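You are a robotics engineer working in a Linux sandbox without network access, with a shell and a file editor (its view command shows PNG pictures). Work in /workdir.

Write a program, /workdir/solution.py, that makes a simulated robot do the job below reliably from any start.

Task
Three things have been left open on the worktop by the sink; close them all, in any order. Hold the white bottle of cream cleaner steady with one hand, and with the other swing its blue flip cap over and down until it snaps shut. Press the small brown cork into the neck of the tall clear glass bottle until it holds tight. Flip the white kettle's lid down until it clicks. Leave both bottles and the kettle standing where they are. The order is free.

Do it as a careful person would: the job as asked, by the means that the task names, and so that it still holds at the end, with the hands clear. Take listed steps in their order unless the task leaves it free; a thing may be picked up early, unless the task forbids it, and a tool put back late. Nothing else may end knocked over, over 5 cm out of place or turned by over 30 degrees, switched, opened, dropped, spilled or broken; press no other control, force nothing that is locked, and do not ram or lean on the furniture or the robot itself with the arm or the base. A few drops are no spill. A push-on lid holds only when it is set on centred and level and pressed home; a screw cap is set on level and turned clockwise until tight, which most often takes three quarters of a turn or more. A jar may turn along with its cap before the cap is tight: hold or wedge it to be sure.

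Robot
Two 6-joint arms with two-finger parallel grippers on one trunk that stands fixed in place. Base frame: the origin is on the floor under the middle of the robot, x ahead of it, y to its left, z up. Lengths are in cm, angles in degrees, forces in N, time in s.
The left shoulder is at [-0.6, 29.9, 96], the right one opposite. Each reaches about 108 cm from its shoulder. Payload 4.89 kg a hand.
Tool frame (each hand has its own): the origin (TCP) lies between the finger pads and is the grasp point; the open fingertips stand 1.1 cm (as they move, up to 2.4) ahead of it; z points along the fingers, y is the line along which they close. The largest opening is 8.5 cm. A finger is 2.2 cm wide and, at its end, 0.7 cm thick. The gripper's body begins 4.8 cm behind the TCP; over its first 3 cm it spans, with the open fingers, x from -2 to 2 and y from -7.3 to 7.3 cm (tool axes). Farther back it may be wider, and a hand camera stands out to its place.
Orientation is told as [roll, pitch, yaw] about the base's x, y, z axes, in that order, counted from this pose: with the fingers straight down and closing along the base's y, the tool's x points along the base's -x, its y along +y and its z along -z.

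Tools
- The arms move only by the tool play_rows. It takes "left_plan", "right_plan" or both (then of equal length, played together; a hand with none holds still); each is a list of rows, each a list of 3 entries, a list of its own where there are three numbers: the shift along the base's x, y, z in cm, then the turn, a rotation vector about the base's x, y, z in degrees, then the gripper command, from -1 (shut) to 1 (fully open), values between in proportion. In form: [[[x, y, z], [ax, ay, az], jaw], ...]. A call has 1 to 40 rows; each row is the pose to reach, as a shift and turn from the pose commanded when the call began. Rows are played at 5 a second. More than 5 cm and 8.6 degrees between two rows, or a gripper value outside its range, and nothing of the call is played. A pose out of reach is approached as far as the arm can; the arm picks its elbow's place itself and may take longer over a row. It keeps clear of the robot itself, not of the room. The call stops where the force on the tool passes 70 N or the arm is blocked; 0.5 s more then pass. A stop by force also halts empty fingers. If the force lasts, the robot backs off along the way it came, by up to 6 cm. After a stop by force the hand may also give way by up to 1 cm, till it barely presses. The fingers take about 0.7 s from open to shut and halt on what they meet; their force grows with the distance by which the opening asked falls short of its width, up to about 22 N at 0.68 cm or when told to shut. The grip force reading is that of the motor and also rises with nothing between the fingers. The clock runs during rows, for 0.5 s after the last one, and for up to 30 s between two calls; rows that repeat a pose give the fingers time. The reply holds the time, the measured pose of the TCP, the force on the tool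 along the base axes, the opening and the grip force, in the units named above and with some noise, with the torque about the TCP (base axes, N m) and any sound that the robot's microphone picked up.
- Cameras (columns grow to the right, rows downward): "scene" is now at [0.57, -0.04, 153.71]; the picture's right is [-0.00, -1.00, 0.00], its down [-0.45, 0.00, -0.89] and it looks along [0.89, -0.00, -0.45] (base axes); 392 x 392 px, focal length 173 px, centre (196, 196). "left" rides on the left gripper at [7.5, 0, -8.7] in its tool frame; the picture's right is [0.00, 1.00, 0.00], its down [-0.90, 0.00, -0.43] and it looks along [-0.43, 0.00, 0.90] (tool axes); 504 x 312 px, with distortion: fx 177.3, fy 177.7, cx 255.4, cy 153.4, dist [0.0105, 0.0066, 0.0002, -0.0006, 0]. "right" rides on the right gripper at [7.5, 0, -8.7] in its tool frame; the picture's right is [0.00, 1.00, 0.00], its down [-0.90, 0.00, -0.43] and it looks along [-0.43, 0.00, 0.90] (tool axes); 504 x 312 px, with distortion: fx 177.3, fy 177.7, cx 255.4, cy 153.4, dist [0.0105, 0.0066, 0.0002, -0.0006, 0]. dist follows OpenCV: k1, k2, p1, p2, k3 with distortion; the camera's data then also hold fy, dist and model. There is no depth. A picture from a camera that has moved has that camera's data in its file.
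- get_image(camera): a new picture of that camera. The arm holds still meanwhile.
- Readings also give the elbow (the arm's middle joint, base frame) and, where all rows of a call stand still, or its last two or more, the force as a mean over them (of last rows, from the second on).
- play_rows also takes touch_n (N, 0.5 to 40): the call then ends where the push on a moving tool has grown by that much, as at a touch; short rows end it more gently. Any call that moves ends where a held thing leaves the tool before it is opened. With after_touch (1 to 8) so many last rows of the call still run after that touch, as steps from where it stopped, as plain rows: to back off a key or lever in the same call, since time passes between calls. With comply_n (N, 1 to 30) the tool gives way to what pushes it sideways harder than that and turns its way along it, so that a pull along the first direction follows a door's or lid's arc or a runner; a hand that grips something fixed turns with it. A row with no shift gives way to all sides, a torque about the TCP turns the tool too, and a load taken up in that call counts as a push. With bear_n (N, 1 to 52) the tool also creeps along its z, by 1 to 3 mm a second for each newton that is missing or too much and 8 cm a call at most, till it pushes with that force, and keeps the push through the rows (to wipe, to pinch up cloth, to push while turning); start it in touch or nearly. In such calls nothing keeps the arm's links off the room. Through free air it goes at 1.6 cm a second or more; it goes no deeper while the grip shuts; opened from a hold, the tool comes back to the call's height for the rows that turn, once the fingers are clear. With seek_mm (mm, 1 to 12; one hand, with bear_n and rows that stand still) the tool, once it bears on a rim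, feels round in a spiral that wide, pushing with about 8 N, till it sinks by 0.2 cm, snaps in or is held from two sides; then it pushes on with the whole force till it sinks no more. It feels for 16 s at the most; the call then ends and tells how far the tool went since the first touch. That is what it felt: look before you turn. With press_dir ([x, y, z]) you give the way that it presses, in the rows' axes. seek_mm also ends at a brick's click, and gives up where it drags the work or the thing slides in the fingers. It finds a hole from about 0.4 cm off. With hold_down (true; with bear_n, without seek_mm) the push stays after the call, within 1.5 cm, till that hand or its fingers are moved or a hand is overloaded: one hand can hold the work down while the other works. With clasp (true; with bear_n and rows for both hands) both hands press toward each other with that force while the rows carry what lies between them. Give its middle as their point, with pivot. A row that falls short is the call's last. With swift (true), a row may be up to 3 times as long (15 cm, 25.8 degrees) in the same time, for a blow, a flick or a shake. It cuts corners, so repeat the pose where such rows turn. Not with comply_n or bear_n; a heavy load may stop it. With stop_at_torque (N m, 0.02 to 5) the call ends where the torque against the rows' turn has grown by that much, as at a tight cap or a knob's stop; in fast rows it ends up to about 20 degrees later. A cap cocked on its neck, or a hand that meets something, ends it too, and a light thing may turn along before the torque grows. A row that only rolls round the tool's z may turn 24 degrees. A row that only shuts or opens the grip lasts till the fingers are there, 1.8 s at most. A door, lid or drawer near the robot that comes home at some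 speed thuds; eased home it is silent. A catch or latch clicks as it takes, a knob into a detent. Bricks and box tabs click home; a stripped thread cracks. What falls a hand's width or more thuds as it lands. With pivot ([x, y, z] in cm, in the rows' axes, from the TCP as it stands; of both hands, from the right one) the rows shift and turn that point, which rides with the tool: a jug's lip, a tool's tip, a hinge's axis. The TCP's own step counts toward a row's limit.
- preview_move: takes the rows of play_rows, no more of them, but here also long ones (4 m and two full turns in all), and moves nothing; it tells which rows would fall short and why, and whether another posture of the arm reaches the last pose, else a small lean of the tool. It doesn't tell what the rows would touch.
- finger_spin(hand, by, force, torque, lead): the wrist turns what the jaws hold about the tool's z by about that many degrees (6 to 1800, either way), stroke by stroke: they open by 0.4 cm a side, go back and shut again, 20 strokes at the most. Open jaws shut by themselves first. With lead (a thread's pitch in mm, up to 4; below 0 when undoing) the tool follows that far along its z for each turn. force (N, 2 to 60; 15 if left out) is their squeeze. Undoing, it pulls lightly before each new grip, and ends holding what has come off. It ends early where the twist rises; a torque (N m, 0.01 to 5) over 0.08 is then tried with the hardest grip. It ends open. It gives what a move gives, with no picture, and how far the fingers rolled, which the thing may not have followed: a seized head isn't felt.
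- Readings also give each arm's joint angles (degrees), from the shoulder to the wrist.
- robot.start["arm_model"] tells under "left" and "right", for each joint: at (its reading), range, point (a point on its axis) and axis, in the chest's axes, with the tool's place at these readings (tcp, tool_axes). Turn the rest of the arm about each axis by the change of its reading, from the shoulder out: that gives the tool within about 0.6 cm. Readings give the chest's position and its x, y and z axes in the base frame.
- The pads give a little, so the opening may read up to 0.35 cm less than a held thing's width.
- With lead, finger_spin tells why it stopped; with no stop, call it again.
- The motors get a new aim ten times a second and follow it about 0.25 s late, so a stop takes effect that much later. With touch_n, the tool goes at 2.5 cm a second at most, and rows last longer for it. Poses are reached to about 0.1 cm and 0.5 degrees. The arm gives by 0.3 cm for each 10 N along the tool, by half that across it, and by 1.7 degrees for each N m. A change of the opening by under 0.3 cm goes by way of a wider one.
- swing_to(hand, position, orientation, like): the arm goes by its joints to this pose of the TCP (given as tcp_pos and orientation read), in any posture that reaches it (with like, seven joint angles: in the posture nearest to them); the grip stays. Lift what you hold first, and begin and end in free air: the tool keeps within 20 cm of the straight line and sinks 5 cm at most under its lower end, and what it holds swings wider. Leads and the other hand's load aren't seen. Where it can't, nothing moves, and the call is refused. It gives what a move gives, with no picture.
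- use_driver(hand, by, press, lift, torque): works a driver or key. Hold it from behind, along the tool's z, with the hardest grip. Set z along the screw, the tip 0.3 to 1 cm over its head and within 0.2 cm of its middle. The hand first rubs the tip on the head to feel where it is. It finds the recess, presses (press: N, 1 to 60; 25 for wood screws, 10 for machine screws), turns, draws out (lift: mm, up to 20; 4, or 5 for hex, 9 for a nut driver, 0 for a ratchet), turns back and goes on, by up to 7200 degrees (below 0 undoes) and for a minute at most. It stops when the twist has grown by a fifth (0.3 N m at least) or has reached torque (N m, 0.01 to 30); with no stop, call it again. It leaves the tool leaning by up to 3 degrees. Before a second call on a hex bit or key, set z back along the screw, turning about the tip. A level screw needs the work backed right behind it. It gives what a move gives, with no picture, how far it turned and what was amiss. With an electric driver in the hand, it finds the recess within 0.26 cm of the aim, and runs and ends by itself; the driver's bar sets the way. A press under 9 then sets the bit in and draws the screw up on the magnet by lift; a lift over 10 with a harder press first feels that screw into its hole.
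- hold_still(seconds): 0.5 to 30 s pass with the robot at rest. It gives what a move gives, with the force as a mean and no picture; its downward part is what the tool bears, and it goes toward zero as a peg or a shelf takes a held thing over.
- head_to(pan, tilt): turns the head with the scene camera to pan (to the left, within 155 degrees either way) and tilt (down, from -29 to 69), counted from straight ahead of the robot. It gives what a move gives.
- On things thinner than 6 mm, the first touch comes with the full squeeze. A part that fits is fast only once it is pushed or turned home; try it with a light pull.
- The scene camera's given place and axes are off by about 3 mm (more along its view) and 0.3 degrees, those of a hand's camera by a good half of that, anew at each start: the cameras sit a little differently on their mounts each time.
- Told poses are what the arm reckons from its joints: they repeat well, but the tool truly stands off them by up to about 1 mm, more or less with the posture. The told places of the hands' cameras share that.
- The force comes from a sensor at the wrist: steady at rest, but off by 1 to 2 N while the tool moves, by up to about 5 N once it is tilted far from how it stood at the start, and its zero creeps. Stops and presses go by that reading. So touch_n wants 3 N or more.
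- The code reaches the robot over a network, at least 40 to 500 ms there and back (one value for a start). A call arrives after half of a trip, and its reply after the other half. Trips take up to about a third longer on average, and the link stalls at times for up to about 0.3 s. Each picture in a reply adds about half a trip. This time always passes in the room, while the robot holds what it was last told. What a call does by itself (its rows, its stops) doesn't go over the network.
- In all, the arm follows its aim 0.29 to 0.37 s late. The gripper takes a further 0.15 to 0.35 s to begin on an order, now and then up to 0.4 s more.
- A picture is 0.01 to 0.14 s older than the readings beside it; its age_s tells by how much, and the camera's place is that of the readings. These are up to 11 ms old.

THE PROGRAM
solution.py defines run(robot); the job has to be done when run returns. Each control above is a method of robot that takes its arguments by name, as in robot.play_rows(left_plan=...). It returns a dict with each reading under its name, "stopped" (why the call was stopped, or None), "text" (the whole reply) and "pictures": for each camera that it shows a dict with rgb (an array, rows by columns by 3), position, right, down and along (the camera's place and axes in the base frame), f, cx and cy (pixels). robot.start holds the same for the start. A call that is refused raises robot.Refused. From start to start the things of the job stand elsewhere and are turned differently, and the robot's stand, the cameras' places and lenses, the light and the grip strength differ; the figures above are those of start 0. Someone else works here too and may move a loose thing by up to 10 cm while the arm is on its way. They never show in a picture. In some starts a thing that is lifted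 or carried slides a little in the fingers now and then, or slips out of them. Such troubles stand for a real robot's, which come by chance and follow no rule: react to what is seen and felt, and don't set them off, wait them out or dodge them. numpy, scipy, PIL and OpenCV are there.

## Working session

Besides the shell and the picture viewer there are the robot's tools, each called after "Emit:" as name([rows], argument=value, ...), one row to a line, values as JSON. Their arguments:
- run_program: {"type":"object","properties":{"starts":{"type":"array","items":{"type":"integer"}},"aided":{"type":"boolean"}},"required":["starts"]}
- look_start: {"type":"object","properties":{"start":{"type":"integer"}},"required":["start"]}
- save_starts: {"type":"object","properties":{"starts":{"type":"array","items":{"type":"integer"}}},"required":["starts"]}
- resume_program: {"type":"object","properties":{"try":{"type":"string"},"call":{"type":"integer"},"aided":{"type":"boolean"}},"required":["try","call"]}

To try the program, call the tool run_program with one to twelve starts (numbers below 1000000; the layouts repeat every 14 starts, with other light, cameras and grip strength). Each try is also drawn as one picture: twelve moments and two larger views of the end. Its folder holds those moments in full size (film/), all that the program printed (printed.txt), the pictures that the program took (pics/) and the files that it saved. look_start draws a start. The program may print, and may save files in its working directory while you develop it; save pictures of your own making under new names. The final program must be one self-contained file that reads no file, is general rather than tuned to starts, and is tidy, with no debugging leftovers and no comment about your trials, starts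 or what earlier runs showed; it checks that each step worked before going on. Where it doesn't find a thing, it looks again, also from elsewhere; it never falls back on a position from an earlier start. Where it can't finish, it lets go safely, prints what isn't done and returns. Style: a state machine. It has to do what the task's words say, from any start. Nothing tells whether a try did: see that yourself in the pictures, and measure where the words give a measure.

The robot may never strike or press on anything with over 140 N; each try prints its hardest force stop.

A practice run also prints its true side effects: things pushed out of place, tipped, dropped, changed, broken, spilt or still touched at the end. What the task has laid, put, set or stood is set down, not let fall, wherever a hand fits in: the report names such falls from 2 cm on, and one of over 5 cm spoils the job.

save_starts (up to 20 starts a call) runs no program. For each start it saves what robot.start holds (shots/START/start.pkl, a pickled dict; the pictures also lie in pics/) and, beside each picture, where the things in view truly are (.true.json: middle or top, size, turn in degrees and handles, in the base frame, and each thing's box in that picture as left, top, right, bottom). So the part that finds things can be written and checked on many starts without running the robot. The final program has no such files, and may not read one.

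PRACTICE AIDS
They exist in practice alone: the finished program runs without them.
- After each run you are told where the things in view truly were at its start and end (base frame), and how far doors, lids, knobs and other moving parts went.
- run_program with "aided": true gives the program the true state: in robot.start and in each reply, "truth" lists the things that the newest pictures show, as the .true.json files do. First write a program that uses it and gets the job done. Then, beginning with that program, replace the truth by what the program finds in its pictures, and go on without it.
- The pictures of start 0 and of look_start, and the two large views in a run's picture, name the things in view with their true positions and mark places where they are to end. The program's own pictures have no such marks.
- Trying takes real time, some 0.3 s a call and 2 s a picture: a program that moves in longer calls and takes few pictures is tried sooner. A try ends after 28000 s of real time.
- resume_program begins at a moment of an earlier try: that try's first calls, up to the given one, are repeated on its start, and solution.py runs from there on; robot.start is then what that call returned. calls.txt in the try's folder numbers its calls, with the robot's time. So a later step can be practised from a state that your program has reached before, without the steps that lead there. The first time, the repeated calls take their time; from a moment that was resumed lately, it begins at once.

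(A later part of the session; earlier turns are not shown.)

```bash
cd /workdir && cat src/e_things.py
```

```text
# ---------------------------------------------------------------------------------------------
# The things of the job
# ---------------------------------------------------------------------------------------------

def find_worktop_front(views):
    """The x of the line where the dark cupboard fronts give way to the white worktop."""
    places = lattice((25.0, 62.0, 0.25), (-25.0, 45.0, 2.0))
    light = middle_of(np.array([value_at(view, lightness, above(places, 0.0)) for view in views]), -1.0)
    rise = ndimage.gaussian_filter1d(np.median(light, axis=1), 3.0, order=1)
    return float(places[rise.argmax(), 0, 0]) - 1.5


class Thing:
    """Something on the worktop.  Its state is x, y and, for most, an azimuth and an angle.

    A subclass gives match, which scores states against views, and guesses, which picks the
    states to start from on a lattice of places.
    """

    DEPTH = 44.0                    # how far behind the worktop's front it is looked for

    def __init__(self, state, score):
        self.state, self.score = np.array(state, float), score

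    @property
    def place(self):
        return above(self.state, 0.0)

    @property
    def sure(self):
        return self.score >= self.SURE

    @classmethod
    def fit(cls, views, start):
        return cls(*climb(lambda states: cls.match(views, states), start, cls.STEPS))

    @classmethod
    def find(cls, views, front, taken=(), missed=None):
        """The best fit on the worktop outside of the posts in taken, and rather not one that was missed."""
        def merit(thing):
            return (thing.score - (distance_to_posts(thing.place + UP, taken) < 0.5)
                    - (0.15 if missed and thing.distance(missed) < 1.5 else 0.0))

        places = lattice((front, front + cls.DEPTH, cls.SPACING), (-62.0, 62.0, cls.SPACING))
        return max((cls.fit(views, start) for start in cls.guesses(views, places)), key=merit)

    def refit(self, views):
        return self.fit(views, self.state)

    def stands(self, views):
        """Whether the views show the thing at its known place."""
        found = self.refit(views)
        return found.sure and found.distance(self) < 2.0

    def updated(self, found, views):
        """What is known of the thing now that a new search has found this."""
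        return found

    def distance(self, other):
        return np.linalg.norm(self.place - other.place)

    def in_sight(self, view):
        points = above(self.state + np.zeros((3, 1)), 0.0) + np.outer(self.SIGHT_HEIGHTS, UP)
        return sample(view.free, view.project(points)).min() > 0.9


class GlassBottle(Thing):
    NAME = "glass bottle"
    HEIGHT = 35.0
    BODY = [(0.3, 3.0), (20.3, 2.87), (22.1, 2.3), (24.0, 1.0)]
    NECK = [(24.0, 1.0), (34.8, 1.05)]
    SIGHT_HEIGHTS = (0.0, 12.0, 24.0)
    SPACING, STEPS, SURE = 0.8, (0.4, 0.4), 0.4

    @classmethod
    def match(cls, views, states):
        foot = above(states, 0.0)
        return (0.75 * agreement(views, [lathe(foot, UP, cls.BODY)], on_edge, split=4)
                + 0.25 * agreement(views, [lathe(foot, UP, cls.NECK)], on_edge, split=4))

    @classmethod
    def guesses(cls, views, places):
        return peaks(places, cls.match(views, places), 4)

    def centred(self, view):
        """The bottle's exact place, from a picture taken straight down its axis."""
        def score(xy):
            return roundness(view, above(xy, 20.3), 2.45, 3.35) + roundness(view, above(xy, 30.0), 0.5, 1.2)

        places = self.state + lattice((-1.0, 1.1, 0.25), (-1.0, 1.1, 0.25))
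        return GlassBottle(*climb(score, peaks(places, score(places), 1)[0], (0.12, 0.12)))

    def corked(self, view):
        """Whether a picture from above shows something brown in the mouth."""
        spots = above(self.state + lattice((-0.6, 0.7, 0.2), (-0.6, 0.7, 0.2)).reshape(-1, 2), self.HEIGHT + 2.0)
        return middle_of(value_at(view, warmth, spots), 0.0) > 0.45

    def posts(self):
        x, y = self.state
        return [Post(x, y, 3.0, WORKTOP, WORKTOP + 20.5), Post(x, y, 2.4, WORKTOP, WORKTOP + 22.5),
                Post(x, y, 1.4, WORKTOP, WORKTOP + self.HEIGHT)]


class Cleaner(Thing):
    """The azimuth points from the bottle's axis to the hinge; the angle is how far the cap is open."""

    NAME = "cream cleaner"
    HINGE_OUT, HINGE_HEIGHT, OPEN_ANGLE = 2.0, 20.7, 150.0
    LID_OUT, CAP_TOP = 2.0, 21.5
    THICKNESS = 4.6
    COLLAR = [(19.1, 1.85), (20.3, 1.85)]
    LID = [(0.0, 1.8), (0.8, 1.8)]
    SIGHT_HEIGHTS = (19.0, 20.5, 22.0)
    SPACING, STEPS, SURE = 0.5, (0.4, 0.4, 8.0, 8.0), 0.4

    @classmethod
    def hinge(cls, states):
        return above(states, cls.HINGE_HEIGHT) + cls.HINGE_OUT * heading(states[..., 2])

    @classmethod
    def lid(cls, states):
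        back, angle = heading(states[..., 2]), np.radians(states[..., 3, None])
        along = -np.cos(angle) * back + np.sin(angle) * UP
        return lathe(cls.hinge(states) + cls.LID_OUT * along, np.sin(angle) * back + np.cos(angle) * UP, cls.LID)

    @classmethod
    def match(cls, views, states):
        def blue_edge(view, line):
            return 0.6 * step_across(view, line, blueness) + 0.4 * on_edge(view, line)

        return agreement(views, [lathe(above(states, 0.0), UP, cls.COLLAR), cls.lid(states)], blue_edge)

    @classmethod
    def guesses(cls, views, places):
        blue = middle_of(np.array([value_at(view, blueness, above(places, 20.3)) for view in views]), 0.0)
        for spot, (back, angle) in product(peaks(places, ndimage.gaussian_filter(blue, 2.0), 3),
                                           ((0.0, cls.OPEN_ANGLE), (2.0, cls.OPEN_ANGLE),
                                            (3.8, cls.OPEN_ANGLE), (0.5, 60.0))):
            states = np.array([(*(spot - back * heading(turn)[:2]), turn, angle) for turn in range(0, 360, 15)])
            yield states[cls.match(views, states).argmax()]

    @property
    def down(self):
        """Whether the cap is so far down that it hardly shows where its hinge is."""
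        return self.state[3] < 50.0

    def refit(self, views):
        steps = np.array(self.STEPS) * [1, 1, not self.down, 1]
        return Cleaner(*climb(lambda states: self.match(views, states), self.state, steps))

    def updated(self, found, views):
        if not (self.down or found.down):
            return found
        lowered = Cleaner([*self.state[:3], 0.0], self.score)
        return lowered.refit(views) if lowered.stands(views) else found

    def body_posts(self):
        wide = heading(self.state[2] + 90.0)
        return [Post(*(self.place + side * 1.7 * wide)[:2], 2.3, WORKTOP, WORKTOP + 16.5) for side in (1, -1)]

    def cap_posts(self):
        x, y, z = self.lid(self.state).centres.mean(0)
        return [Post(*self.state[:2], 2.0, WORKTOP, WORKTOP + self.CAP_TOP), Post(x, y, 2.0, z - 1.3, z + 1.3)]

    def posts(self):
        return self.body_posts() + self.cap_posts()


class Kettle(Thing):
    """The azimuth points from the handle to the spout; the angle is how far the lid is open."""

    NAME = "kettle"
    HINGE_BACK, HINGE_HEIGHT, OPEN_ANGLE = 7.6, 24.4, 82.0
    BODY = [(2.0, 7.9), (24.2, 7.15)]
    RIM = [(24.2, 7.15)]
    BASE = [(1.8, 7.9), (2.3, 8.0)]
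    LID = [(-0.25, 6.4), (0.15, 6.7), (0.5, 5.8)]
    LID_OUT, KNOB_OUT, LID_TOP = 6.8, 9.3, 27.15
    SIGHT_HEIGHTS = (5.0, 15.0, 25.0)
    SPACING, STEPS, SURE = 1.2, (0.6, 0.6, 5.0, 0.0), 0.3

    @classmethod
    def hinge(cls, states):
        return above(states, cls.HINGE_HEIGHT) - cls.HINGE_BACK * heading(states[..., 2])

    @classmethod
    def lid(cls, states):
        ahead, angle = heading(states[..., 2]), np.radians(states[..., 3, None])
        along = np.cos(angle) * ahead + np.sin(angle) * UP
        return lathe(cls.hinge(states) + cls.LID_OUT * along, np.cos(angle) * UP - np.sin(angle) * ahead, cls.LID)

    @classmethod
    def match_body(cls, views, states):
        return np.mean([agreement(views, [lathe(above(states, 0.0), UP, profile)], on_edge)
                        for profile in (cls.BODY, cls.RIM, cls.BASE)], 0)

    @classmethod
    def match_lid(cls, views, states):
        return agreement(views, [cls.lid(states)], on_edge)

    @classmethod
    def match(cls, views, states):
        return 0.6 * cls.match_body(views, states) + 0.4 * cls.match_lid(views, states)

    @classmethod
    def guesses(cls, views, places):
        for spot in peaks(places, cls.match_body(views, places), 4):
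            spot = climb(lambda states: cls.match_body(views, states), spot, cls.STEPS[:2], 3)[0]
            states = np.array([(*spot, turn, cls.OPEN_ANGLE) for turn in range(0, 360, 6)])
            yield states[cls.match_lid(views, states).argmax()]

    def refit(self, views):
        return Kettle(*climb(lambda states: self.match_body(views, states), self.state, (0.6, 0.6, 0.0, 0.0)))

    def updated(self, found, views):
        """A lid that is down does not show where its hinge is."""
        return self if self.stands(views) and not found.lid_up(views) else found

    def lid_up(self, views):
        return self.match_lid(views, np.array([*self.state[:3], self.OPEN_ANGLE])) > 0.3

    def body_posts(self):
        ahead = heading(self.state[2])
        return [Post(*(self.place + out * ahead)[:2], radius, WORKTOP, WORKTOP + 25.5)
                for out, radius in ((0.0, 8.0), (7.5, 2.5), (-10.5, 3.0))]

    def posts(self):
        middle, across = self.lid(self.state).centres[0], heading(self.state[2] + 90.0)
        top = middle[2] + self.LID_TOP - self.HINGE_HEIGHT + 4.5 * np.sin(np.radians(self.state[3]))
        return self.body_posts() + [Post(*(middle + out * across)[:2], 3.0, WORKTOP, top) for out in (-4, 0, 4)]


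class Cork(Thing):
    """The azimuth and the angle (up from level) give the way from its head to its stem."""

    NAME = "cork"
    RADIUS, HALF_HEAD, STEM_END = 1.14, 1.07, 2.42
    HEAD = [(-HALF_HEAD, RADIUS), (HALF_HEAD, RADIUS)]
    STEM = [(HALF_HEAD, 0.6), (STEM_END, 0.6)]
    UPRIGHT, LYING, UPSIDE_DOWN = -90.0, 0.0, 90.0
    SIGHT_HEIGHTS = (0.5, 1.5, 2.5)
    DEPTH, SPACING, STEPS, SURE = 34.0, 0.5, (0.3, 0.3, 10.0, 0.0), 0.4

    @classmethod
    def middle(cls, states):
        """The middle of the head."""
        level = np.interp(states[..., 3], (cls.UPRIGHT, cls.LYING, cls.UPSIDE_DOWN),
                          (cls.STEM_END, cls.RADIUS, cls.HALF_HEAD))
        return above(states, 0.0) + level[..., None] * UP

    @classmethod
    def stem(cls, states):
        angle = np.radians(states[..., 3, None])
        return np.cos(angle) * heading(states[..., 2]) + np.sin(angle) * UP

    @classmethod
    def match(cls, views, states):
        """Only the three best views count, since so small a thing is often hidden."""
        def brown_edge(view, line):
            return 0.6 * np.tanh(step_across(view, line, warmth, 2.0) / 0.35) + 0.4 * on_edge(view, line)

        solids = [lathe(cls.middle(states), cls.stem(states), profile) for profile in (cls.HEAD, cls.STEM)]
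        return np.sort([agreement([view], solids, brown_edge) for view in views], 0)[-3:].mean(0)

    @classmethod
    def best_near(cls, views, spot, angle):
        """The state to start from for a cork at this angle, somewhere near a spot."""
        turns = (0.0, 360.0 if angle == cls.LYING else 1.0, 20.0)
        states = lattice((-1.2, 1.3, 0.4), (-1.2, 1.3, 0.4), turns, (0, 1)).reshape(-1, 4) + [*spot, 0.0, angle]
        return states[cls.match(views, states).argmax()]

    @classmethod
    def guesses(cls, views, places):
        """Warm specks with bare worktop round them.  From afar, upside down looks like upright."""
        ring = np.abs(np.linalg.norm(lattice((-7, 8, 1), (-7, 8, 1)), axis=-1) - 6) < 0.6
        lone = []
        for view in views:
            warm = value_at(view, warmth, above(places, 1.6))
            around = ndimage.percentile_filter(np.nan_to_num(warm, nan=1.0), 80, footprint=ring, mode="nearest")
            lone.append(ndimage.gaussian_filter(np.nan_to_num(warm), 1.0) - around.clip(min=0))
        for spot, angle in product(peaks(places, np.sort(lone, 0)[-3:].mean(0), 6), (cls.UPRIGHT, cls.LYING)):
            yield cls.best_near(views, spot, angle)

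    def examine(self, views):
        """The cork in whichever posture fits best, from close views in two directions."""
        return max((self.fit(views, self.best_near(views, self.state[:2], angle))
                    for angle in (self.UPRIGHT, self.LYING, self.UPSIDE_DOWN)), key=lambda cork: cork.score)

    @classmethod
    def head_near(cls, view, expected):
        """Where the middle of an upright cork's head is seen, at the height at which it is expected."""
        def dark_edge(view, line):
            return -step_across(view, line, lightness, 1.0)

        middle = climb(lambda middles: agreement([view], [lathe(middles, -UP, cls.HEAD)], dark_edge, split=3),
                       expected, (0.12, 0.12, 0.5))[0]
        ray = middle - view.origin
        return view.origin + ray * (expected[2] - view.origin[2]) / ray[2]

    def posts(self):
        return [Post(*self.state[:2], self.RADIUS, WORKTOP, self.middle(self.state)[2] + self.RADIUS)]
```

```bash
cd /workdir && cat src/f_plans.py
```

```text
# ---------------------------------------------------------------------------------------------
# Planning: for each step, the arm and the attitude that keep clearest of everything else
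# ---------------------------------------------------------------------------------------------

# descent leads from over the skyline to the first pose of the work
Plan = namedtuple("Plan", "cost side descent work grip", defaults=(None,))
# point is the middle of the cork's head in the tool's frame
Grip = namedtuple("Grip", "tilt point")


def lid_path(kettle):
    """Places for the fingertips' leading edge that push the kettle's lid over from behind."""
    ahead, hinge = heading(kettle.state[2]), Kettle.hinge(kettle.state)
    angles = np.radians([Kettle.OPEN_ANGLE, Kettle.OPEN_ANGLE, 65.0, 50.0, 35.0, 22.0])[:, None]
    behind = np.array([5.0, 1.0, 1.0, 1.0, 1.3, 2.0])[:, None]
    return (hinge + 12.0 * (np.cos(angles) * ahead + np.sin(angles) * UP)
            + behind * (np.cos(angles) * UP - np.sin(angles) * ahead))


def cap_path(cleaner, run_up):
    """Places for the fingertips' leading edge that swing the flip cap over.

    The finger starts run_up behind the open cap, lifts it by its rim till it stands upright
    and then bears on its top.
    """
    back, hinge = heading(cleaner.state[2]), Cleaner.hinge(cleaner.state)
    marks = []
    for angle in np.radians([Cleaner.OPEN_ANGLE, 135, 120, 105, 90, 75, 60, 45, 30, 20, 10]):
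        radius, dip = (3.9, 1.3) if angle >= np.pi / 2 else (3.4 - 0.6 * angle / (np.pi / 2), 0.0)
        marks.append(hinge + (0.9 * np.sin(angle) - radius * np.cos(angle) - 0.2 * dip) * back
                     + (radius * np.sin(angle) + 0.9 * np.cos(angle) - dip) * UP)
    return np.array([marks[0] + (run_up + 0.3) * back, *marks])


def pushing(places, axes, push):
    """The tool poses that put the shut fingertips' leading edge at these places."""
    return [Pose(place - leading_edge(axes, push), axes) for place in places]


def cork_grip(tilt=36, ahead=0.3):
    """The grip in which a cork hangs stem down while the fingers lean by tilt, the camera on top.

    The cork's axis is that far ahead of the fingers' lowest corner.
    """
    corner = np.array([-1.1, 0.0, tip_ahead(2 * Cork.RADIUS)])
    return Grip(tilt, corner + np.array([ahead, 0.0, 0.72]) @ attitude(0.0, tilt, 180.0))


def holding(middle, axes, held):
    """The tool pose at which the point held (in the tool's frame) is at middle."""
    return Pose(middle - axes @ held, axes)


class Planner:
    AMPLE, TIGHT, LEAST = 2.5, 0.5, -0.3    # clearances; the balls are a little fatter than the arm
    CORK_GAP = 5.0                  # opening of the fingers round the cork
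    CORK_LIFT = 5.0                 # height over the cork at which the last look at it is taken
    MOUTH_VIEW = 52.6               # height from which a hand's camera looks down the glass bottle

    def __init__(self, body, things):
        self.body, self.things = body, things

    def posts(self, *without):
        return [post for kind, thing in self.things.items() if kind not in without for post in thing.posts()]

    def resting(self, side):
        return self.body.arm[side].inverse(*self.body.rest(side))

    def bearing(self, side, place):
        arm = self.body.arm[side]
        return azimuth_of(place - arm.base * arm.mirror)

    def rate(self, side, poses, gap, posts, near=(), other=None):
        """What it costs, in clearance missed, to move along the poses; infinite if it can't be done."""
        arm = self.body.arm[side]
        joints = arm.inverse(*interpolate([poses[0], *poses], 2.0, 7.5))
        if not arm.allows(joints).all():
            return np.inf
        balls = arm.balls(joints, gap)
        clear = self.body.room.clearance(balls, posts, near)
        if other is not None:
            clear = np.minimum(clear, distance_between(balls, other) - 3.0)
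        missed = np.maximum(self.AMPLE - clear, 0)
        return (missed.max() ** 2 + 0.1 * np.sum(missed ** 2) + 30.0 * max(self.TIGHT - clear.min(), 0)
                + (100.0 if clear.min() < self.LEAST else 0.0))

    def way_up(self, side, start, gap, other=None):
        """The cost and the poses of the best way from start to over the skyline."""
        arm, hand, posts = self.body.arm[side], hand_balls(gap), self.posts()
        inward = self.bearing(side, start.p) + 180.0
        best = (np.inf, [])
        for back, slant, turn in product((0, 4, 10), (0, 0.4, 0.9), (0, 50, -50)):
            extra = 0.03 * back + 0.3 * slant
            if extra >= best[0] or (turn and not slant):
                continue
            corner = Pose(start.p - back * start.R[:, 2], start.R)
            rise = max(0.0, SKYLINE + 1.2 - (corner.p[2] + hand[:, :3] @ start.R[2] - hand[:, 3]).min())
            poses = [start, corner, Pose(corner.p + rise * (UP + slant * heading(inward + turn)), start.R)]
            cost = extra + self.rate(side, poses, gap, posts, other=other)
            if cost < best[0] and self.body.room.headroom(arm.balls(arm.inverse(*poses[-1]), gap)) > 0:
                best = (cost, poses)
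        return best

    def ranked(self, options, gap, posts, near=(), other=None):
        """Plans from (cost, side, work) options, the cheapest first.  The fingers may touch the posts in near."""
        heap = [(cost, number, 0, Plan(cost, side, None, *rest)) for number, (cost, side, *rest) in enumerate(options)]
        heapq.heapify(heap)
        while heap and heap[0][0] < 100.0:
            cost, number, stage, plan = heapq.heappop(heap)
            if stage == 0:
                cost += self.rate(plan.side, plan.work, gap, posts, near, other)
            elif stage == 1:
                extra, ascent = self.way_up(plan.side, plan.work[0], gap, other)
                cost += extra
                plan = plan._replace(cost=cost, descent=ascent[::-1])
            else:
                if self.reachable(plan, other):
                    yield plan
                continue
            heapq.heappush(heap, (cost, number, stage + 1, plan))

    def reachable(self, plan, other):
        """Whether the arm can get from its rest to the top of the descent, past the other arm."""
        if other is None:
            other = self.body.arm[OTHER[plan.side]].balls(self.resting(OTHER[plan.side]), FULL_GAP)
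        top = self.body.arm[plan.side].inverse(*plan.descent[0])
        return self.body.route(plan.side, self.resting(plan.side), top, other) is not None

    @staticmethod
    def first(plans, purpose):
        for plan in plans:
            return plan
        raise Setback(f"there is no free way to {purpose}")

    def overlook(self, thing, sides=SIDES):
        """The side and the pose from which a hand's camera has a good view down on a thing."""
        target = above(thing.place, thing.SIGHT_HEIGHTS[1])
        options = []
        for side, tilt, short, turn in product(sides, (0, 12, 24), range(4, 33, 4), (0, -25, 25)):
            arm, bearing = self.body.arm[side], self.bearing(side, target)
            axes = attitude(bearing + turn, tilt)
            camera = above(target - short * heading(bearing), SKYLINE - WORKTOP + 13.0)
            x, _, z = (target - camera) @ axes
            pose = Pose(camera - axes @ CAMERA_IN_TOOL, axes)
            joints = arm.inverse(*pose)
            if (0.1 < -x / z < 0.4 and arm.allows(joints)
                    and self.body.room.headroom(arm.balls(joints, FULL_GAP)) > 0.5):
                options.append((abs(short - 12) + 0.1 * (abs(turn) + abs(bearing)), side, pose))
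        return self.first(sorted(options, key=lambda option: option[0]), "look from above")[1:]

    def lid_flip(self):
        kettle = self.things[Kettle]
        azimuth, places = kettle.state[2], lid_path(kettle)
        options = [(0.02 * (forward + abs(sideways)) + 0.004 * abs(self.bearing(side, kettle.place)), side,
                    pushing(places, leaning(azimuth, forward, sideways, roll), heading(azimuth)))
                   for side, forward, sideways, roll in product(SIDES, (0, 20, 40), (0, 25, -25), (0, 90, -90, 180))]
        plans = self.ranked(options, 0.0, self.posts(Kettle), kettle.body_posts())
        return self.first(plans, "the kettle's lid")

    def lid_press(self):
        kettle = self.things[Kettle]
        spot = above(Kettle.hinge(kettle.state) + Kettle.KNOB_OUT * heading(kettle.state[2]), Kettle.LID_TOP)
        options = [(0.02 * tilt + 0.004 * abs(self.bearing(side, spot)), side,
                    pushing(spot + np.outer((3.5, -1.5), UP), attitude(self.bearing(side, spot), tilt), np.zeros(3)))
                   for side, tilt in product(SIDES, (0, 20))]
        return self.first(self.ranked(options, 0.0, self.posts(Kettle), kettle.body_posts()), "the kettle's lid")

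    def cap_swings(self, side, other):
        cleaner = self.things[Cleaner]
        azimuth = cleaner.state[2]
        options = []
        for run_up in (2.6, 1.7, 1.0):
            places = cap_path(cleaner, run_up)
            for (forward, cost), sideways, roll in product(
                    ((15, 0.0), (0, 0.1), (30, 0.3), (-12, 1.0), (-24, 2.5)), range(-45, 46, 15), (0, 90, -90, 180)):
                axes = leaning(azimuth + 180.0, forward, sideways, roll)
                options.append((cost + 0.02 * abs(sideways) + (0.3 if roll % 180 else 0.0) + 0.4 * (2.6 - run_up), side,
                                pushing(places, axes, -heading(azimuth))))
        return self.ranked(options, 0.0, self.posts(Cleaner), cleaner.posts(), other)

    def cleaner_hold(self):
        """The plans for the hand that holds the cleaner and for the one that swings its cap."""
        cleaner = self.things[Cleaner]
        options = []
        for side, turn, tilt, roll, height in product(SIDES, (90, -90), (62, 72, 52, 82, 44), (0, 180), (10.0, 13.0)):
            azimuth = cleaner.state[2] + turn
            axes = attitude(azimuth, tilt, roll)
            grasp = above(cleaner.place - (1.6 + max(0, 72 - tilt) / 28) * heading(azimuth), height)
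            options.append((0.02 * abs(tilt - 65) + 0.1 * (height - 10.0) + roll / 180, side,
                            [Pose(grasp - 9.0 * axes[:, 2], axes), Pose(grasp, axes)]))
        pairs = []
        for hold in self.ranked(options, FULL_GAP, self.posts()):
            if sum(hold.side == tried.side and np.linalg.norm(hold.work[-1].p - tried.work[-1].p) < 1.5
                   for _, tried, _ in pairs) >= 2:
                continue
            if pairs and hold.cost > pairs[0][0] - 0.5:
                break
            arm = self.body.arm[hold.side]
            swing = next(self.cap_swings(OTHER[hold.side], arm.balls(arm.inverse(*hold.work[-1]), FULL_GAP)), None)
            if swing:
                pairs = sorted([*pairs, (hold.cost + swing.cost, hold, swing)], key=lambda pair: pair[0])
        return self.first(pairs, "hold the cleaner")[1:]

    def cork_insertions(self, side, grip, roll):
        """Plans that bring the camera straight over the bottle's mouth, then a held cork over it and into it.

        Those come first that need little turning of the wrist from its present roll.
        """
        bottle, arm = self.things[GlassBottle], self.body.arm[side]
        seat = above(bottle.place, GlassBottle.HEIGHT + Cork.HALF_HEAD)
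        options = []
        for turn in range(-80, 81, 10):
            azimuth = self.bearing(side, bottle.place) + turn
            axes = attitude(azimuth, grip.tilt, 180.0)
            work = [holding(above(seat, self.MOUTH_VIEW), attitude(azimuth, 22.0, 180.0), CAMERA_IN_TOOL),
                    holding(seat + 3.2 * UP, axes, grip.point), holding(seat, axes, grip.point)]
            joints = arm.inverse(*work[-1])
            if arm.allows(joints):
                options.append((0.01 * abs(abs(turn) - 35) + 0.2 * abs(joints[5] - roll), side, work))
        return self.ranked(options, self.CORK_GAP, self.posts(GlassBottle, Cork), bottle.posts())

    def cork_inspection(self):
        """The plan for looking at the cork at a slant from two sides; or None."""
        middle = Cork.middle(self.things[Cork].state)
        options = []
        for side, turn, spread in product(SIDES, range(-100, 101, 20), (35, 20)):
            azimuths = self.bearing(side, middle) + turn + np.array([-spread, spread])
            options.append((0.01 * abs(turn) + 0.1 * (35 - spread) + 0.004 * abs(self.bearing(side, middle)), side,
                            [holding(middle + 12.0 * UP - 14.0 * heading(azimuth), attitude(azimuth, 15), CAMERA_IN_TOOL)
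                             for azimuth in azimuths]))
        return next(self.ranked(options, FULL_GAP, self.posts()), None)

    def cork_grips(self, side):
        """(cost, tool axes, grip) for the ways to take the cork so that it can go into the bottle."""
        cork = self.things[Cork]
        if cork.state[3] == Cork.UPRIGHT:
            return [(0.04 * abs(tilt - 36) + 0.01 * abs(abs(turn) - 35),
                     attitude(self.bearing(side, cork.place) + turn, tilt, 180.0), cork_grip(tilt))
                    for tilt, turn in product((36, 45, 27, 54), range(-80, 81, 10))]
        if cork.state[3] == Cork.LYING:
            return [(0.04 * abs(tilt - 45), attitude(cork.state[2], 90.0 - tilt),
                     cork_grip(tilt, 2.2 * np.cos(np.radians(tilt)) - 0.85)) for tilt in (45, 54)]
        return []

    def cork_pick(self):
        """The best plan for taking the cork, judged together with putting it into the bottle; or None."""
        middle = Cork.middle(self.things[Cork].state)
        options = [(cost + 0.004 * abs(self.bearing(side, middle)), side,
                    [holding(middle + rise * UP, axes, grip.point) for rise in (self.CORK_LIFT, 0.0)], grip)
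                   for side in SIDES for cost, axes, grip in self.cork_grips(side)]
        least, best = np.inf, None
        for pick in islice(self.ranked(options, self.CORK_GAP, self.posts(Cork)), 40):
            if pick.cost > least - 0.4:
                break
            roll = self.body.arm[pick.side].inverse(*pick.work[-1])[5]
            insertion = next(self.cork_insertions(pick.side, pick.grip, roll), None)
            if insertion and pick.cost + insertion.cost < least:
                least, best = pick.cost + insertion.cost, pick
        return best

    def cork_turn(self):
        """The plan for taking a cork that lies awkwardly or stands on its head, and laying it down better."""
        cork = self.things[Cork]
        middle, lying = Cork.middle(cork.state), cork.state[3] == Cork.LYING
        point = np.array([0.0, 0.0, tip_ahead(2 * Cork.RADIUS) - (0.85 if lying else 0.1)])
        options = []
        for side, turn, roll in product(SIDES, range(-120, 121, 30), (0, 180)):
            azimuth = self.bearing(side, middle) + turn
            if lying:
                cost, first, last = 0.02 * abs(turn), attitude(cork.state[2], 0, roll), attitude(azimuth, 0, roll)
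            else:
                cost, first, last = 0.01 * (180 - roll), attitude(azimuth, 45, roll), attitude(azimuth, -45, roll)
            options.append((cost + 0.004 * abs(self.bearing(side, middle)), side,
                            [holding(middle + rise * self.CORK_LIFT * UP, axes, point)
                             for rise, axes in ((1, first), (0, first), (1, first), (1, last), (0, last))]))
        return self.first(self.ranked(options, self.CORK_GAP, self.posts(Cork)), "the cork")
```

```bash
cd /workdir && cat src/g_job.py
```

```text
# ---------------------------------------------------------------------------------------------
# The job as a state machine: each state does one step, checks it and returns the next state
# ---------------------------------------------------------------------------------------------

class Job:
    UNDONE = {Kettle: "the kettle's lid is not shut",
              Cleaner: "the cream cleaner's cap is not shut",
              Cork: "the cork is not fast in the glass bottle"}
    TRIES = 6                       # for each of the three things
    SETBACKS = 24                   # in all
    # Each try at seating the cork: how far ahead of and beside the mouth the hand aims, and the force.
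    # The cork can pivot between the pads, so its stem is more often off along the hand than across it.
    SEATINGS = [(0.0, 0.0, 14.0), (0.0, 0.0, 18.0), (-0.35, 0.0, 16.0), (0.35, 0.0, 16.0),
                (0.0, 0.25, 16.0), (0.0, -0.25, 16.0), (-0.7, 0.0, 16.0), (0.7, 0.0, 16.0)]

    def __init__(self, robot):
        self.body = Body(robot)
        self.things = {}
        self.planner = Planner(self.body, self.things)
        self.tries = dict.fromkeys(self.UNDONE, 0)
        self.done = set()
        self.surveys = 0
        self.missed = {}            # where a close look has just failed to find a thing
        self.doubted = set()        # neighbours that have called for a new survey during this step
        self.entry = {side: self.body.rest(side) for side in SIDES}     # where each hand last went down
        self.plan = None            # the plan that is being carried out
        self.hold = None            # the plan of the hand that is at the cleaner's body
        self.pick = None            # the plan by which the cork was taken, until it is put down again
        self.carrying = False       # whether it is still in the fingers
        self.grip = None            # how it was last seen to sit in them
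        self.seatings = []          # the tries at seating it that are left
        self.idle_force = 0.0       # what the force sensor read before the cork met the bottle

    def run(self):
        state, setbacks = self.survey, 0
        while state:
            try:
                state = state()
            except (Setback, self.body.robot.Refused) as setback:
                print(f"Setback in {state.__name__}: {setback}")
                setbacks += 1
                if state == self.finish:
                    break
                state = self.recover if setbacks < self.SETBACKS else self.finish
        for kind, message in self.UNDONE.items():
            if kind not in self.done:
                print("Not done:", message)

    # Steps that the states share

    def confirm(self, view, kind, within=1.5, doubt=0.0):
        """The thing as a new picture shows it, provided that it still stands where it did."""
        thing = self.things[kind]
        found = thing.refit([view])
        if found.score < kind.SURE - doubt or found.distance(thing) > within:
            self.missed[kind] = thing
            raise Setback(f"the {kind.NAME} is not where it was")
        return found

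    def sight(self, kind):
        """Look down on a thing and its neighbours with one hand's camera, and refine its place."""
        body = self.body
        side, pose = self.planner.overlook(self.things[kind])
        body.park(OTHER[side])
        body.travel(side, pose)
        view = body.look(side)
        self.things[kind] = target = self.confirm(view, kind)
        for other in {Kettle, Cleaner, GlassBottle} - self.doubted - {kind}:
            thing = self.things[other]
            if thing.distance(target) < 30.0 and thing.in_sight(view) and not thing.stands([view]):
                self.doubted.add(other)
                raise Setback(f"the {other.NAME} may have been moved")

    def descend(self, plan, gap):
        """Bring the plan's hand over and down to where its work begins."""
        self.body.jaw[plan.side] = gap
        self.body.travel(plan.side, plan.descent[0])
        self.entry[plan.side] = plan.descent[0]
        self.body.follow(plan.side, plan.descent[1:], step=2.5)

    def withdraw(self, side):
        """Take the hand up to over the skyline by the clearest way, or else back to where it came from."""
        body = self.body
        if body.room.headroom(body.balls(side)) < 0:
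            poses = self.planner.way_up(side, body.aim[side], body.gap(side), body.balls(OTHER[side]))[1]
            body.follow(side, poses[1:] or [self.entry[side]], step=3.0)

    def let_go_of_cleaner(self):
        """Take the hand at the cap away first, then open the other and back it out the way it came."""
        body, hold = self.body, self.hold
        self.withdraw(OTHER[hold.side])
        body.park(OTHER[hold.side])
        body.grip(hold.side, FULL_GAP)
        self.hold = None
        body.follow(hold.side, hold.descent[::-1], step=3.0)

    def has_cork(self):
        self.carrying = self.carrying and abs(self.body.gap(self.pick.side) - 2 * Cork.RADIUS) < 0.5
        return self.carrying

    def check_cork(self):
        if not self.has_cork():
            raise Setback("the cork is not in the fingers")

    def close_on_cork(self):
        self.body.grip(self.pick.side, 0.0)
        self.carrying = True
        self.check_cork()

    def let_go_of_cork(self, rise):
        body, side = self.body, self.pick.side
        body.grip(side, Planner.CORK_GAP)
        self.pick, self.carrying = None, False
        body.follow(side, [body.shifted(side, rise * UP)], step=1.5)

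    def approach_mouth(self, gap):
        """Bring the camera of the hand that took the cork over the glass bottle's mouth."""
        body, side = self.body, self.pick.side
        insertions = self.planner.cork_insertions(side, self.grip, body.joints(side)[5])
        self.plan = self.planner.first(insertions, "the bottle's mouth")
        body.park(OTHER[side])
        self.descend(self.plan, gap)
        self.seatings = list(self.SEATINGS)

    def complete(self, kind):
        self.done.add(kind)
        self.doubted.clear()
        return self.choose

    # States: finding out what there is to do

    def survey(self):
        """Look over the whole worktop with both hands and the head; each survey from other places."""
        body = self.body
        shift = ((0, 0), (-4, 7), (4, -7))[self.surveys % 3]
        self.surveys += 1
        views = []
        for places in ({"left": 42.0, "right": -10.0}, {"right": -38.0, "left": 16.0}):
            for side, y in places.items():
                if not (self.has_cork() and self.pick.side == side):
                    body.jaw[side] = FULL_GAP
                body.travel(side, Pose(np.array([52.0 + shift[0], y + shift[1], SKYLINE + 12.5]), attitude(0, 12)))
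            views += [body.look(side) for side in SIDES]
        for side in SIDES:
            body.park(side)
        views.append(body.face(above((76.0, 0.0), 0.0)))
        body.room = Room(find_worktop_front(views))
        self.take_stock(views)
        return self.choose

    def take_stock(self, views):
        """Find each thing afresh, the large ones first."""
        taken = []
        loose_cork = not self.has_cork() and Cork not in self.done
        for kind in (Kettle, Cleaner, GlassBottle, Cork) if loose_cork else (Kettle, Cleaner, GlassBottle):
            found = kind.find(views, self.body.room.front + 2.0, taken, self.missed.pop(kind, None))
            self.things[kind] = self.things[kind].updated(found, views) if kind in self.things else found
            taken += self.things[kind].posts()

    def choose(self):
        """Go on with the cork if it is in the fingers, else with the first thing that has not failed too often."""
        left = [kind for kind in self.UNDONE if kind not in self.done and self.tries[kind] < self.TRIES]
        if self.has_cork():
            self.tries[Cork] += 1
            return self.carry_cork if Cork in left and self.grip else self.put_cork_back
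        if not left:
            return self.finish
        kind = min(left, key=lambda kind: self.tries[kind] // 3)
        self.tries[kind] += 1
        return {Kettle: self.flip_lid, Cleaner: self.hold_cleaner,
                Cork: self.check_mouth if self.pick else self.sight_cork}[kind]

    # States: the kettle

    def flip_lid(self):
        """Push the lid over from behind with the shut fingertips."""
        body = self.body
        self.sight(Kettle)
        self.plan = plan = self.planner.lid_flip()
        body.park(OTHER[plan.side])
        self.descend(plan, 0.0)
        body.listen()
        body.follow(plan.side, plan.work[1:], step=1.0, touch_n=10.0)
        return self.check_lid

    def check_lid(self):
        """See from above that the lid is down; it is latched if it has clicked."""
        body, side = self.body, self.plan.side
        self.withdraw(side)
        body.travel(side, self.planner.overlook(self.things[Kettle], [side])[1])
        view = body.look(side)
        self.things[Kettle] = kettle = self.confirm(view, Kettle)
        if kettle.lid_up([view]):
            raise Setback("the kettle's lid is still up")
        kettle.state[3] = 0.0
        return self.complete(Kettle) if "click" in body.listen() else self.press_lid

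    def press_lid(self):
        """Press a lid that is down by its knob.  It is latched if it clicks or lies as low as it can."""
        body = self.body
        plan = self.planner.lid_press()
        body.park(OTHER[plan.side])
        self.descend(plan, 0.0)
        if body.feel(plan.side, plan.work[-1].p - plan.work[0].p, 4.0):
            body.press_down(plan.side, 14.0)
        latched = "click" in body.listen() or abs(body.tip_height(plan.side) - Kettle.LID_TOP) < 1.0
        body.stay(plan.side, 2, shift=4.0 * UP)
        self.withdraw(plan.side)
        if not latched:
            raise Setback("the kettle's lid did not latch")
        return self.complete(Kettle)

    # States: the cream cleaner

    def hold_cleaner(self):
        """Take the bottle by its flat sides; the fingers then tell exactly where its middle is."""
        body = self.body
        self.sight(Cleaner)
        cleaner = self.things[Cleaner]
        hold, swing = self.planner.cleaner_hold()
        body.park(swing.side)
        self.descend(hold, FULL_GAP)
        self.hold = hold
        view = body.look(hold.side)
        if cleaner.in_sight(view):
            self.confirm(view, Cleaner, within=2.0, doubt=0.1)
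        body.follow(hold.side, hold.work[1:], step=2.0)
        if abs(body.grip(hold.side, 0.0) - Cleaner.THICKNESS) > 0.8:
            raise Setback("the cleaner is not in the fingers")
        across = hold.work[-1].R[:, 1]
        cleaner.state[:2] += (across * ((body.pose(hold.side).p - cleaner.place) @ across))[:2]
        return self.swing_cap

    def swing_cap(self):
        """Swing the cap over with the other hand's shut fingertips."""
        body, side = self.body, OTHER[self.hold.side]
        self.plan = plan = self.planner.first(self.planner.cap_swings(side, body.balls(self.hold.side)), "the cap")
        self.descend(plan, 0.0)
        body.listen()
        body.follow(side, plan.work[1:], step=0.6, touch_n=12.0)
        return self.snap_cap

    def snap_cap(self):
        """Press the cap home.  It is shut if it is down to its height and has clicked, now or before."""
        body, side, cleaner = self.body, self.plan.side, self.things[Cleaner]
        body.stay(side, 2)
        idle = body.force(side)[2]
        if body.feel(side, -1.6 * UP, 4.0):
            body.press_down(side, 12.0 + idle)
        height = body.tip_height(side)
        clicked = "click" in body.listen() or cleaner.down
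        body.stay(side, 2, shift=2.5 * UP)
        if not clicked or abs(height - Cleaner.CAP_TOP) > 0.45:
            raise Setback("the cap did not snap shut")
        cleaner.state[3] = 0.0
        self.complete(Cleaner)
        return self.release_cleaner

    def release_cleaner(self):
        self.let_go_of_cleaner()
        return self.choose

    # States: the cork

    def sight_cork(self):
        """Look down on the cork.  If it may have fallen or been turned, it gets a closer look."""
        self.sight(Cork)
        untouched = self.tries[Cork] == 1 and self.things[Cork].state[3] == Cork.UPRIGHT
        self.plan = None if untouched else self.planner.cork_inspection()
        return self.inspect_cork if self.plan else self.take_cork

    def inspect_cork(self):
        """See from two sides whether the cork stands on its stem, lies or stands on its head."""
        body, side = self.body, self.plan.side
        body.park(OTHER[side])
        self.descend(self.plan, FULL_GAP)
        views = [body.look(side)]
        body.follow(side, self.plan.work[1:], step=2.5)
        views.append(body.look(side))
        self.things[Cork] = self.things[Cork].examine(views)
        self.things[Cork] = self.confirm(views[-1], Cork)
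        self.withdraw(side)
        return self.take_cork

    def take_cork(self):
        """Take the cork by its head, after a last look from just over it."""
        body = self.body
        plan = self.planner.cork_pick() or self.planner.cork_turn()
        side, planned = plan.side, self.things[Cork]
        body.park(OTHER[side])
        self.descend(plan, Planner.CORK_GAP)
        shift = self.confirm(body.look(side), Cork).place - planned.place
        plan = plan._replace(work=[Pose(pose.p + shift, pose.R) for pose in plan.work])
        body.follow(side, plan.work[:2], step=1.5)
        self.pick, self.grip = plan, plan.grip
        self.close_on_cork()
        del self.things[Cork]
        return self.lift_cork if plan.grip else self.turn_cork

    def turn_cork(self):
        self.body.follow(self.pick.side, self.pick.work[2:4], step=2.0)
        return self.set_cork_down

    def lift_cork(self):
        self.body.follow(self.pick.side, self.pick.descent[::-1], step=3.0)
        return self.carry_cork

    def carry_cork(self):
        self.check_cork()
        self.approach_mouth(0.0)
        return self.find_mouth

    def check_mouth(self):
        """A cork that has left the fingers may have dropped into the bottle's mouth; if so, take it there."""
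        body, side = self.body, self.pick.side
        self.grip = cork_grip()
        self.approach_mouth(Planner.CORK_GAP)
        view = body.look(side)
        self.things[GlassBottle] = bottle = self.confirm(view, GlassBottle, within=2.5)
        if not bottle.corked(view):
            self.pick = None
            self.withdraw(side)
            return self.sight_cork
        middle = Cork.head_near(view, above(bottle.place, GlassBottle.HEIGHT + Cork.HALF_HEAD + 0.2))
        body.follow(side, [holding(middle + rise * UP, self.plan.work[-1].R, self.grip.point) for rise in (3.0, 0.0)],
                    step=1.0)
        self.close_on_cork()
        return self.seat_cork

    def find_mouth(self):
        """Move the camera onto the bottle's axis, from where the mouth's place is seen exactly."""
        body, side = self.body, self.plan.side
        for _ in range(3):
            self.check_cork()
            view = body.look(side)
            self.things[GlassBottle] = bottle = self.confirm(view, GlassBottle, within=2.5).centred(view)
            error = (bottle.place - view.origin) * [1, 1, 0]
            if np.linalg.norm(error) < 0.25:
                break
            body.follow(side, [body.shifted(side, error)])
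        return self.aim_cork

    def aim_cork(self):
        """See how the cork sits in the fingers by now, and bring its stem over the mouth."""
        body, side, axes = self.body, self.plan.side, self.plan.work[-1].R
        over = above(self.things[GlassBottle].place, GlassBottle.HEIGHT + Cork.STEM_END + 1.8)
        body.follow(side, [holding(over, axes, self.grip.point)], step=1.5)
        self.check_cork()
        view, now = body.look(side), body.pose(side)
        expected = now.p + now.R @ self.grip.point
        point = self.grip.point + (Cork.head_near(view, expected) - expected) @ now.R
        point[1] = np.clip(point[1], -0.2, 0.2)
        self.grip = self.grip._replace(point=point)
        ahead, aside, _ = self.seatings[0]
        offset = ahead * np.cross(UP, axes[:, 1]) + aside * axes[:, 1]
        body.settle(side, holding(over + offset, now.R, point).p)
        return self.seat_cork

    def seat_cork(self):
        """Lower the cork till it bears on the bottle, then press it home."""
        body, side = self.body, self.plan.side
        force = self.seatings.pop(0)[2]
        body.stay(side, 2)
        self.idle_force = body.force(side)[2]
        touched = body.feel(side, -3.8 * UP, 3.0)
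        self.check_cork()
        if touched:
            body.press_down(side, force + self.idle_force)
        return self.test_cork

    def test_cork(self):
        """Pull lightly: the cork is fast if the bottle's weight comes to hang on it."""
        body, side = self.body, self.plan.side
        for rise in (0.45, 0.15, 0.15, 0.15, 0.15, 0.15, 0.15):
            body.stay(side, 3, shift=rise * UP)
            if body.force(side)[2] - self.idle_force < -2.2:
                body.stay(side, 2, shift=-0.2 * UP)
                return self.release_cork
        self.check_cork()
        body.follow(side, [body.shifted(side, 2.5 * UP)], step=1.0)
        if not self.seatings:
            return self.put_cork_back
        camera = above(self.things[GlassBottle].place, Planner.MOUTH_VIEW)
        body.follow(side, [holding(camera, self.plan.work[0].R, CAMERA_IN_TOOL)], step=1.5)
        return self.find_mouth

    def release_cork(self):
        self.complete(Cork)
        self.let_go_of_cork(3.0)
        self.withdraw(self.plan.side)
        return self.choose

    def put_cork_back(self):
        """Bring the cork back over the place that it was taken from."""
        self.withdraw(self.pick.side)
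        self.body.park(OTHER[self.pick.side])
        self.descend(self.pick, 0.0)
        self.body.follow(self.pick.side, self.pick.work[:1])
        return self.set_cork_down

    def set_cork_down(self):
        """Lower the cork till it stands or lies on the worktop, and only then let go."""
        self.body.feel(self.pick.side, -(Planner.CORK_LIFT + 0.2) * UP, 3.0)
        self.let_go_of_cork(Planner.CORK_LIFT)
        return self.recover

    # States: after a setback, and the end

    def clear_hands(self):
        """Let go of the cleaner and take both hands up and away; a cork stays in the fingers."""
        if self.hold:
            self.let_go_of_cleaner()
        for side in SIDES:
            self.withdraw(side)
        for side in SIDES:
            self.body.park(side)

    def recover(self):
        self.clear_hands()
        return self.survey

    def finish(self):
        if self.has_cork():
            self.put_cork_back()
            self.set_cork_down()
        self.clear_hands()


def run(robot):
    Job(robot).run()
```

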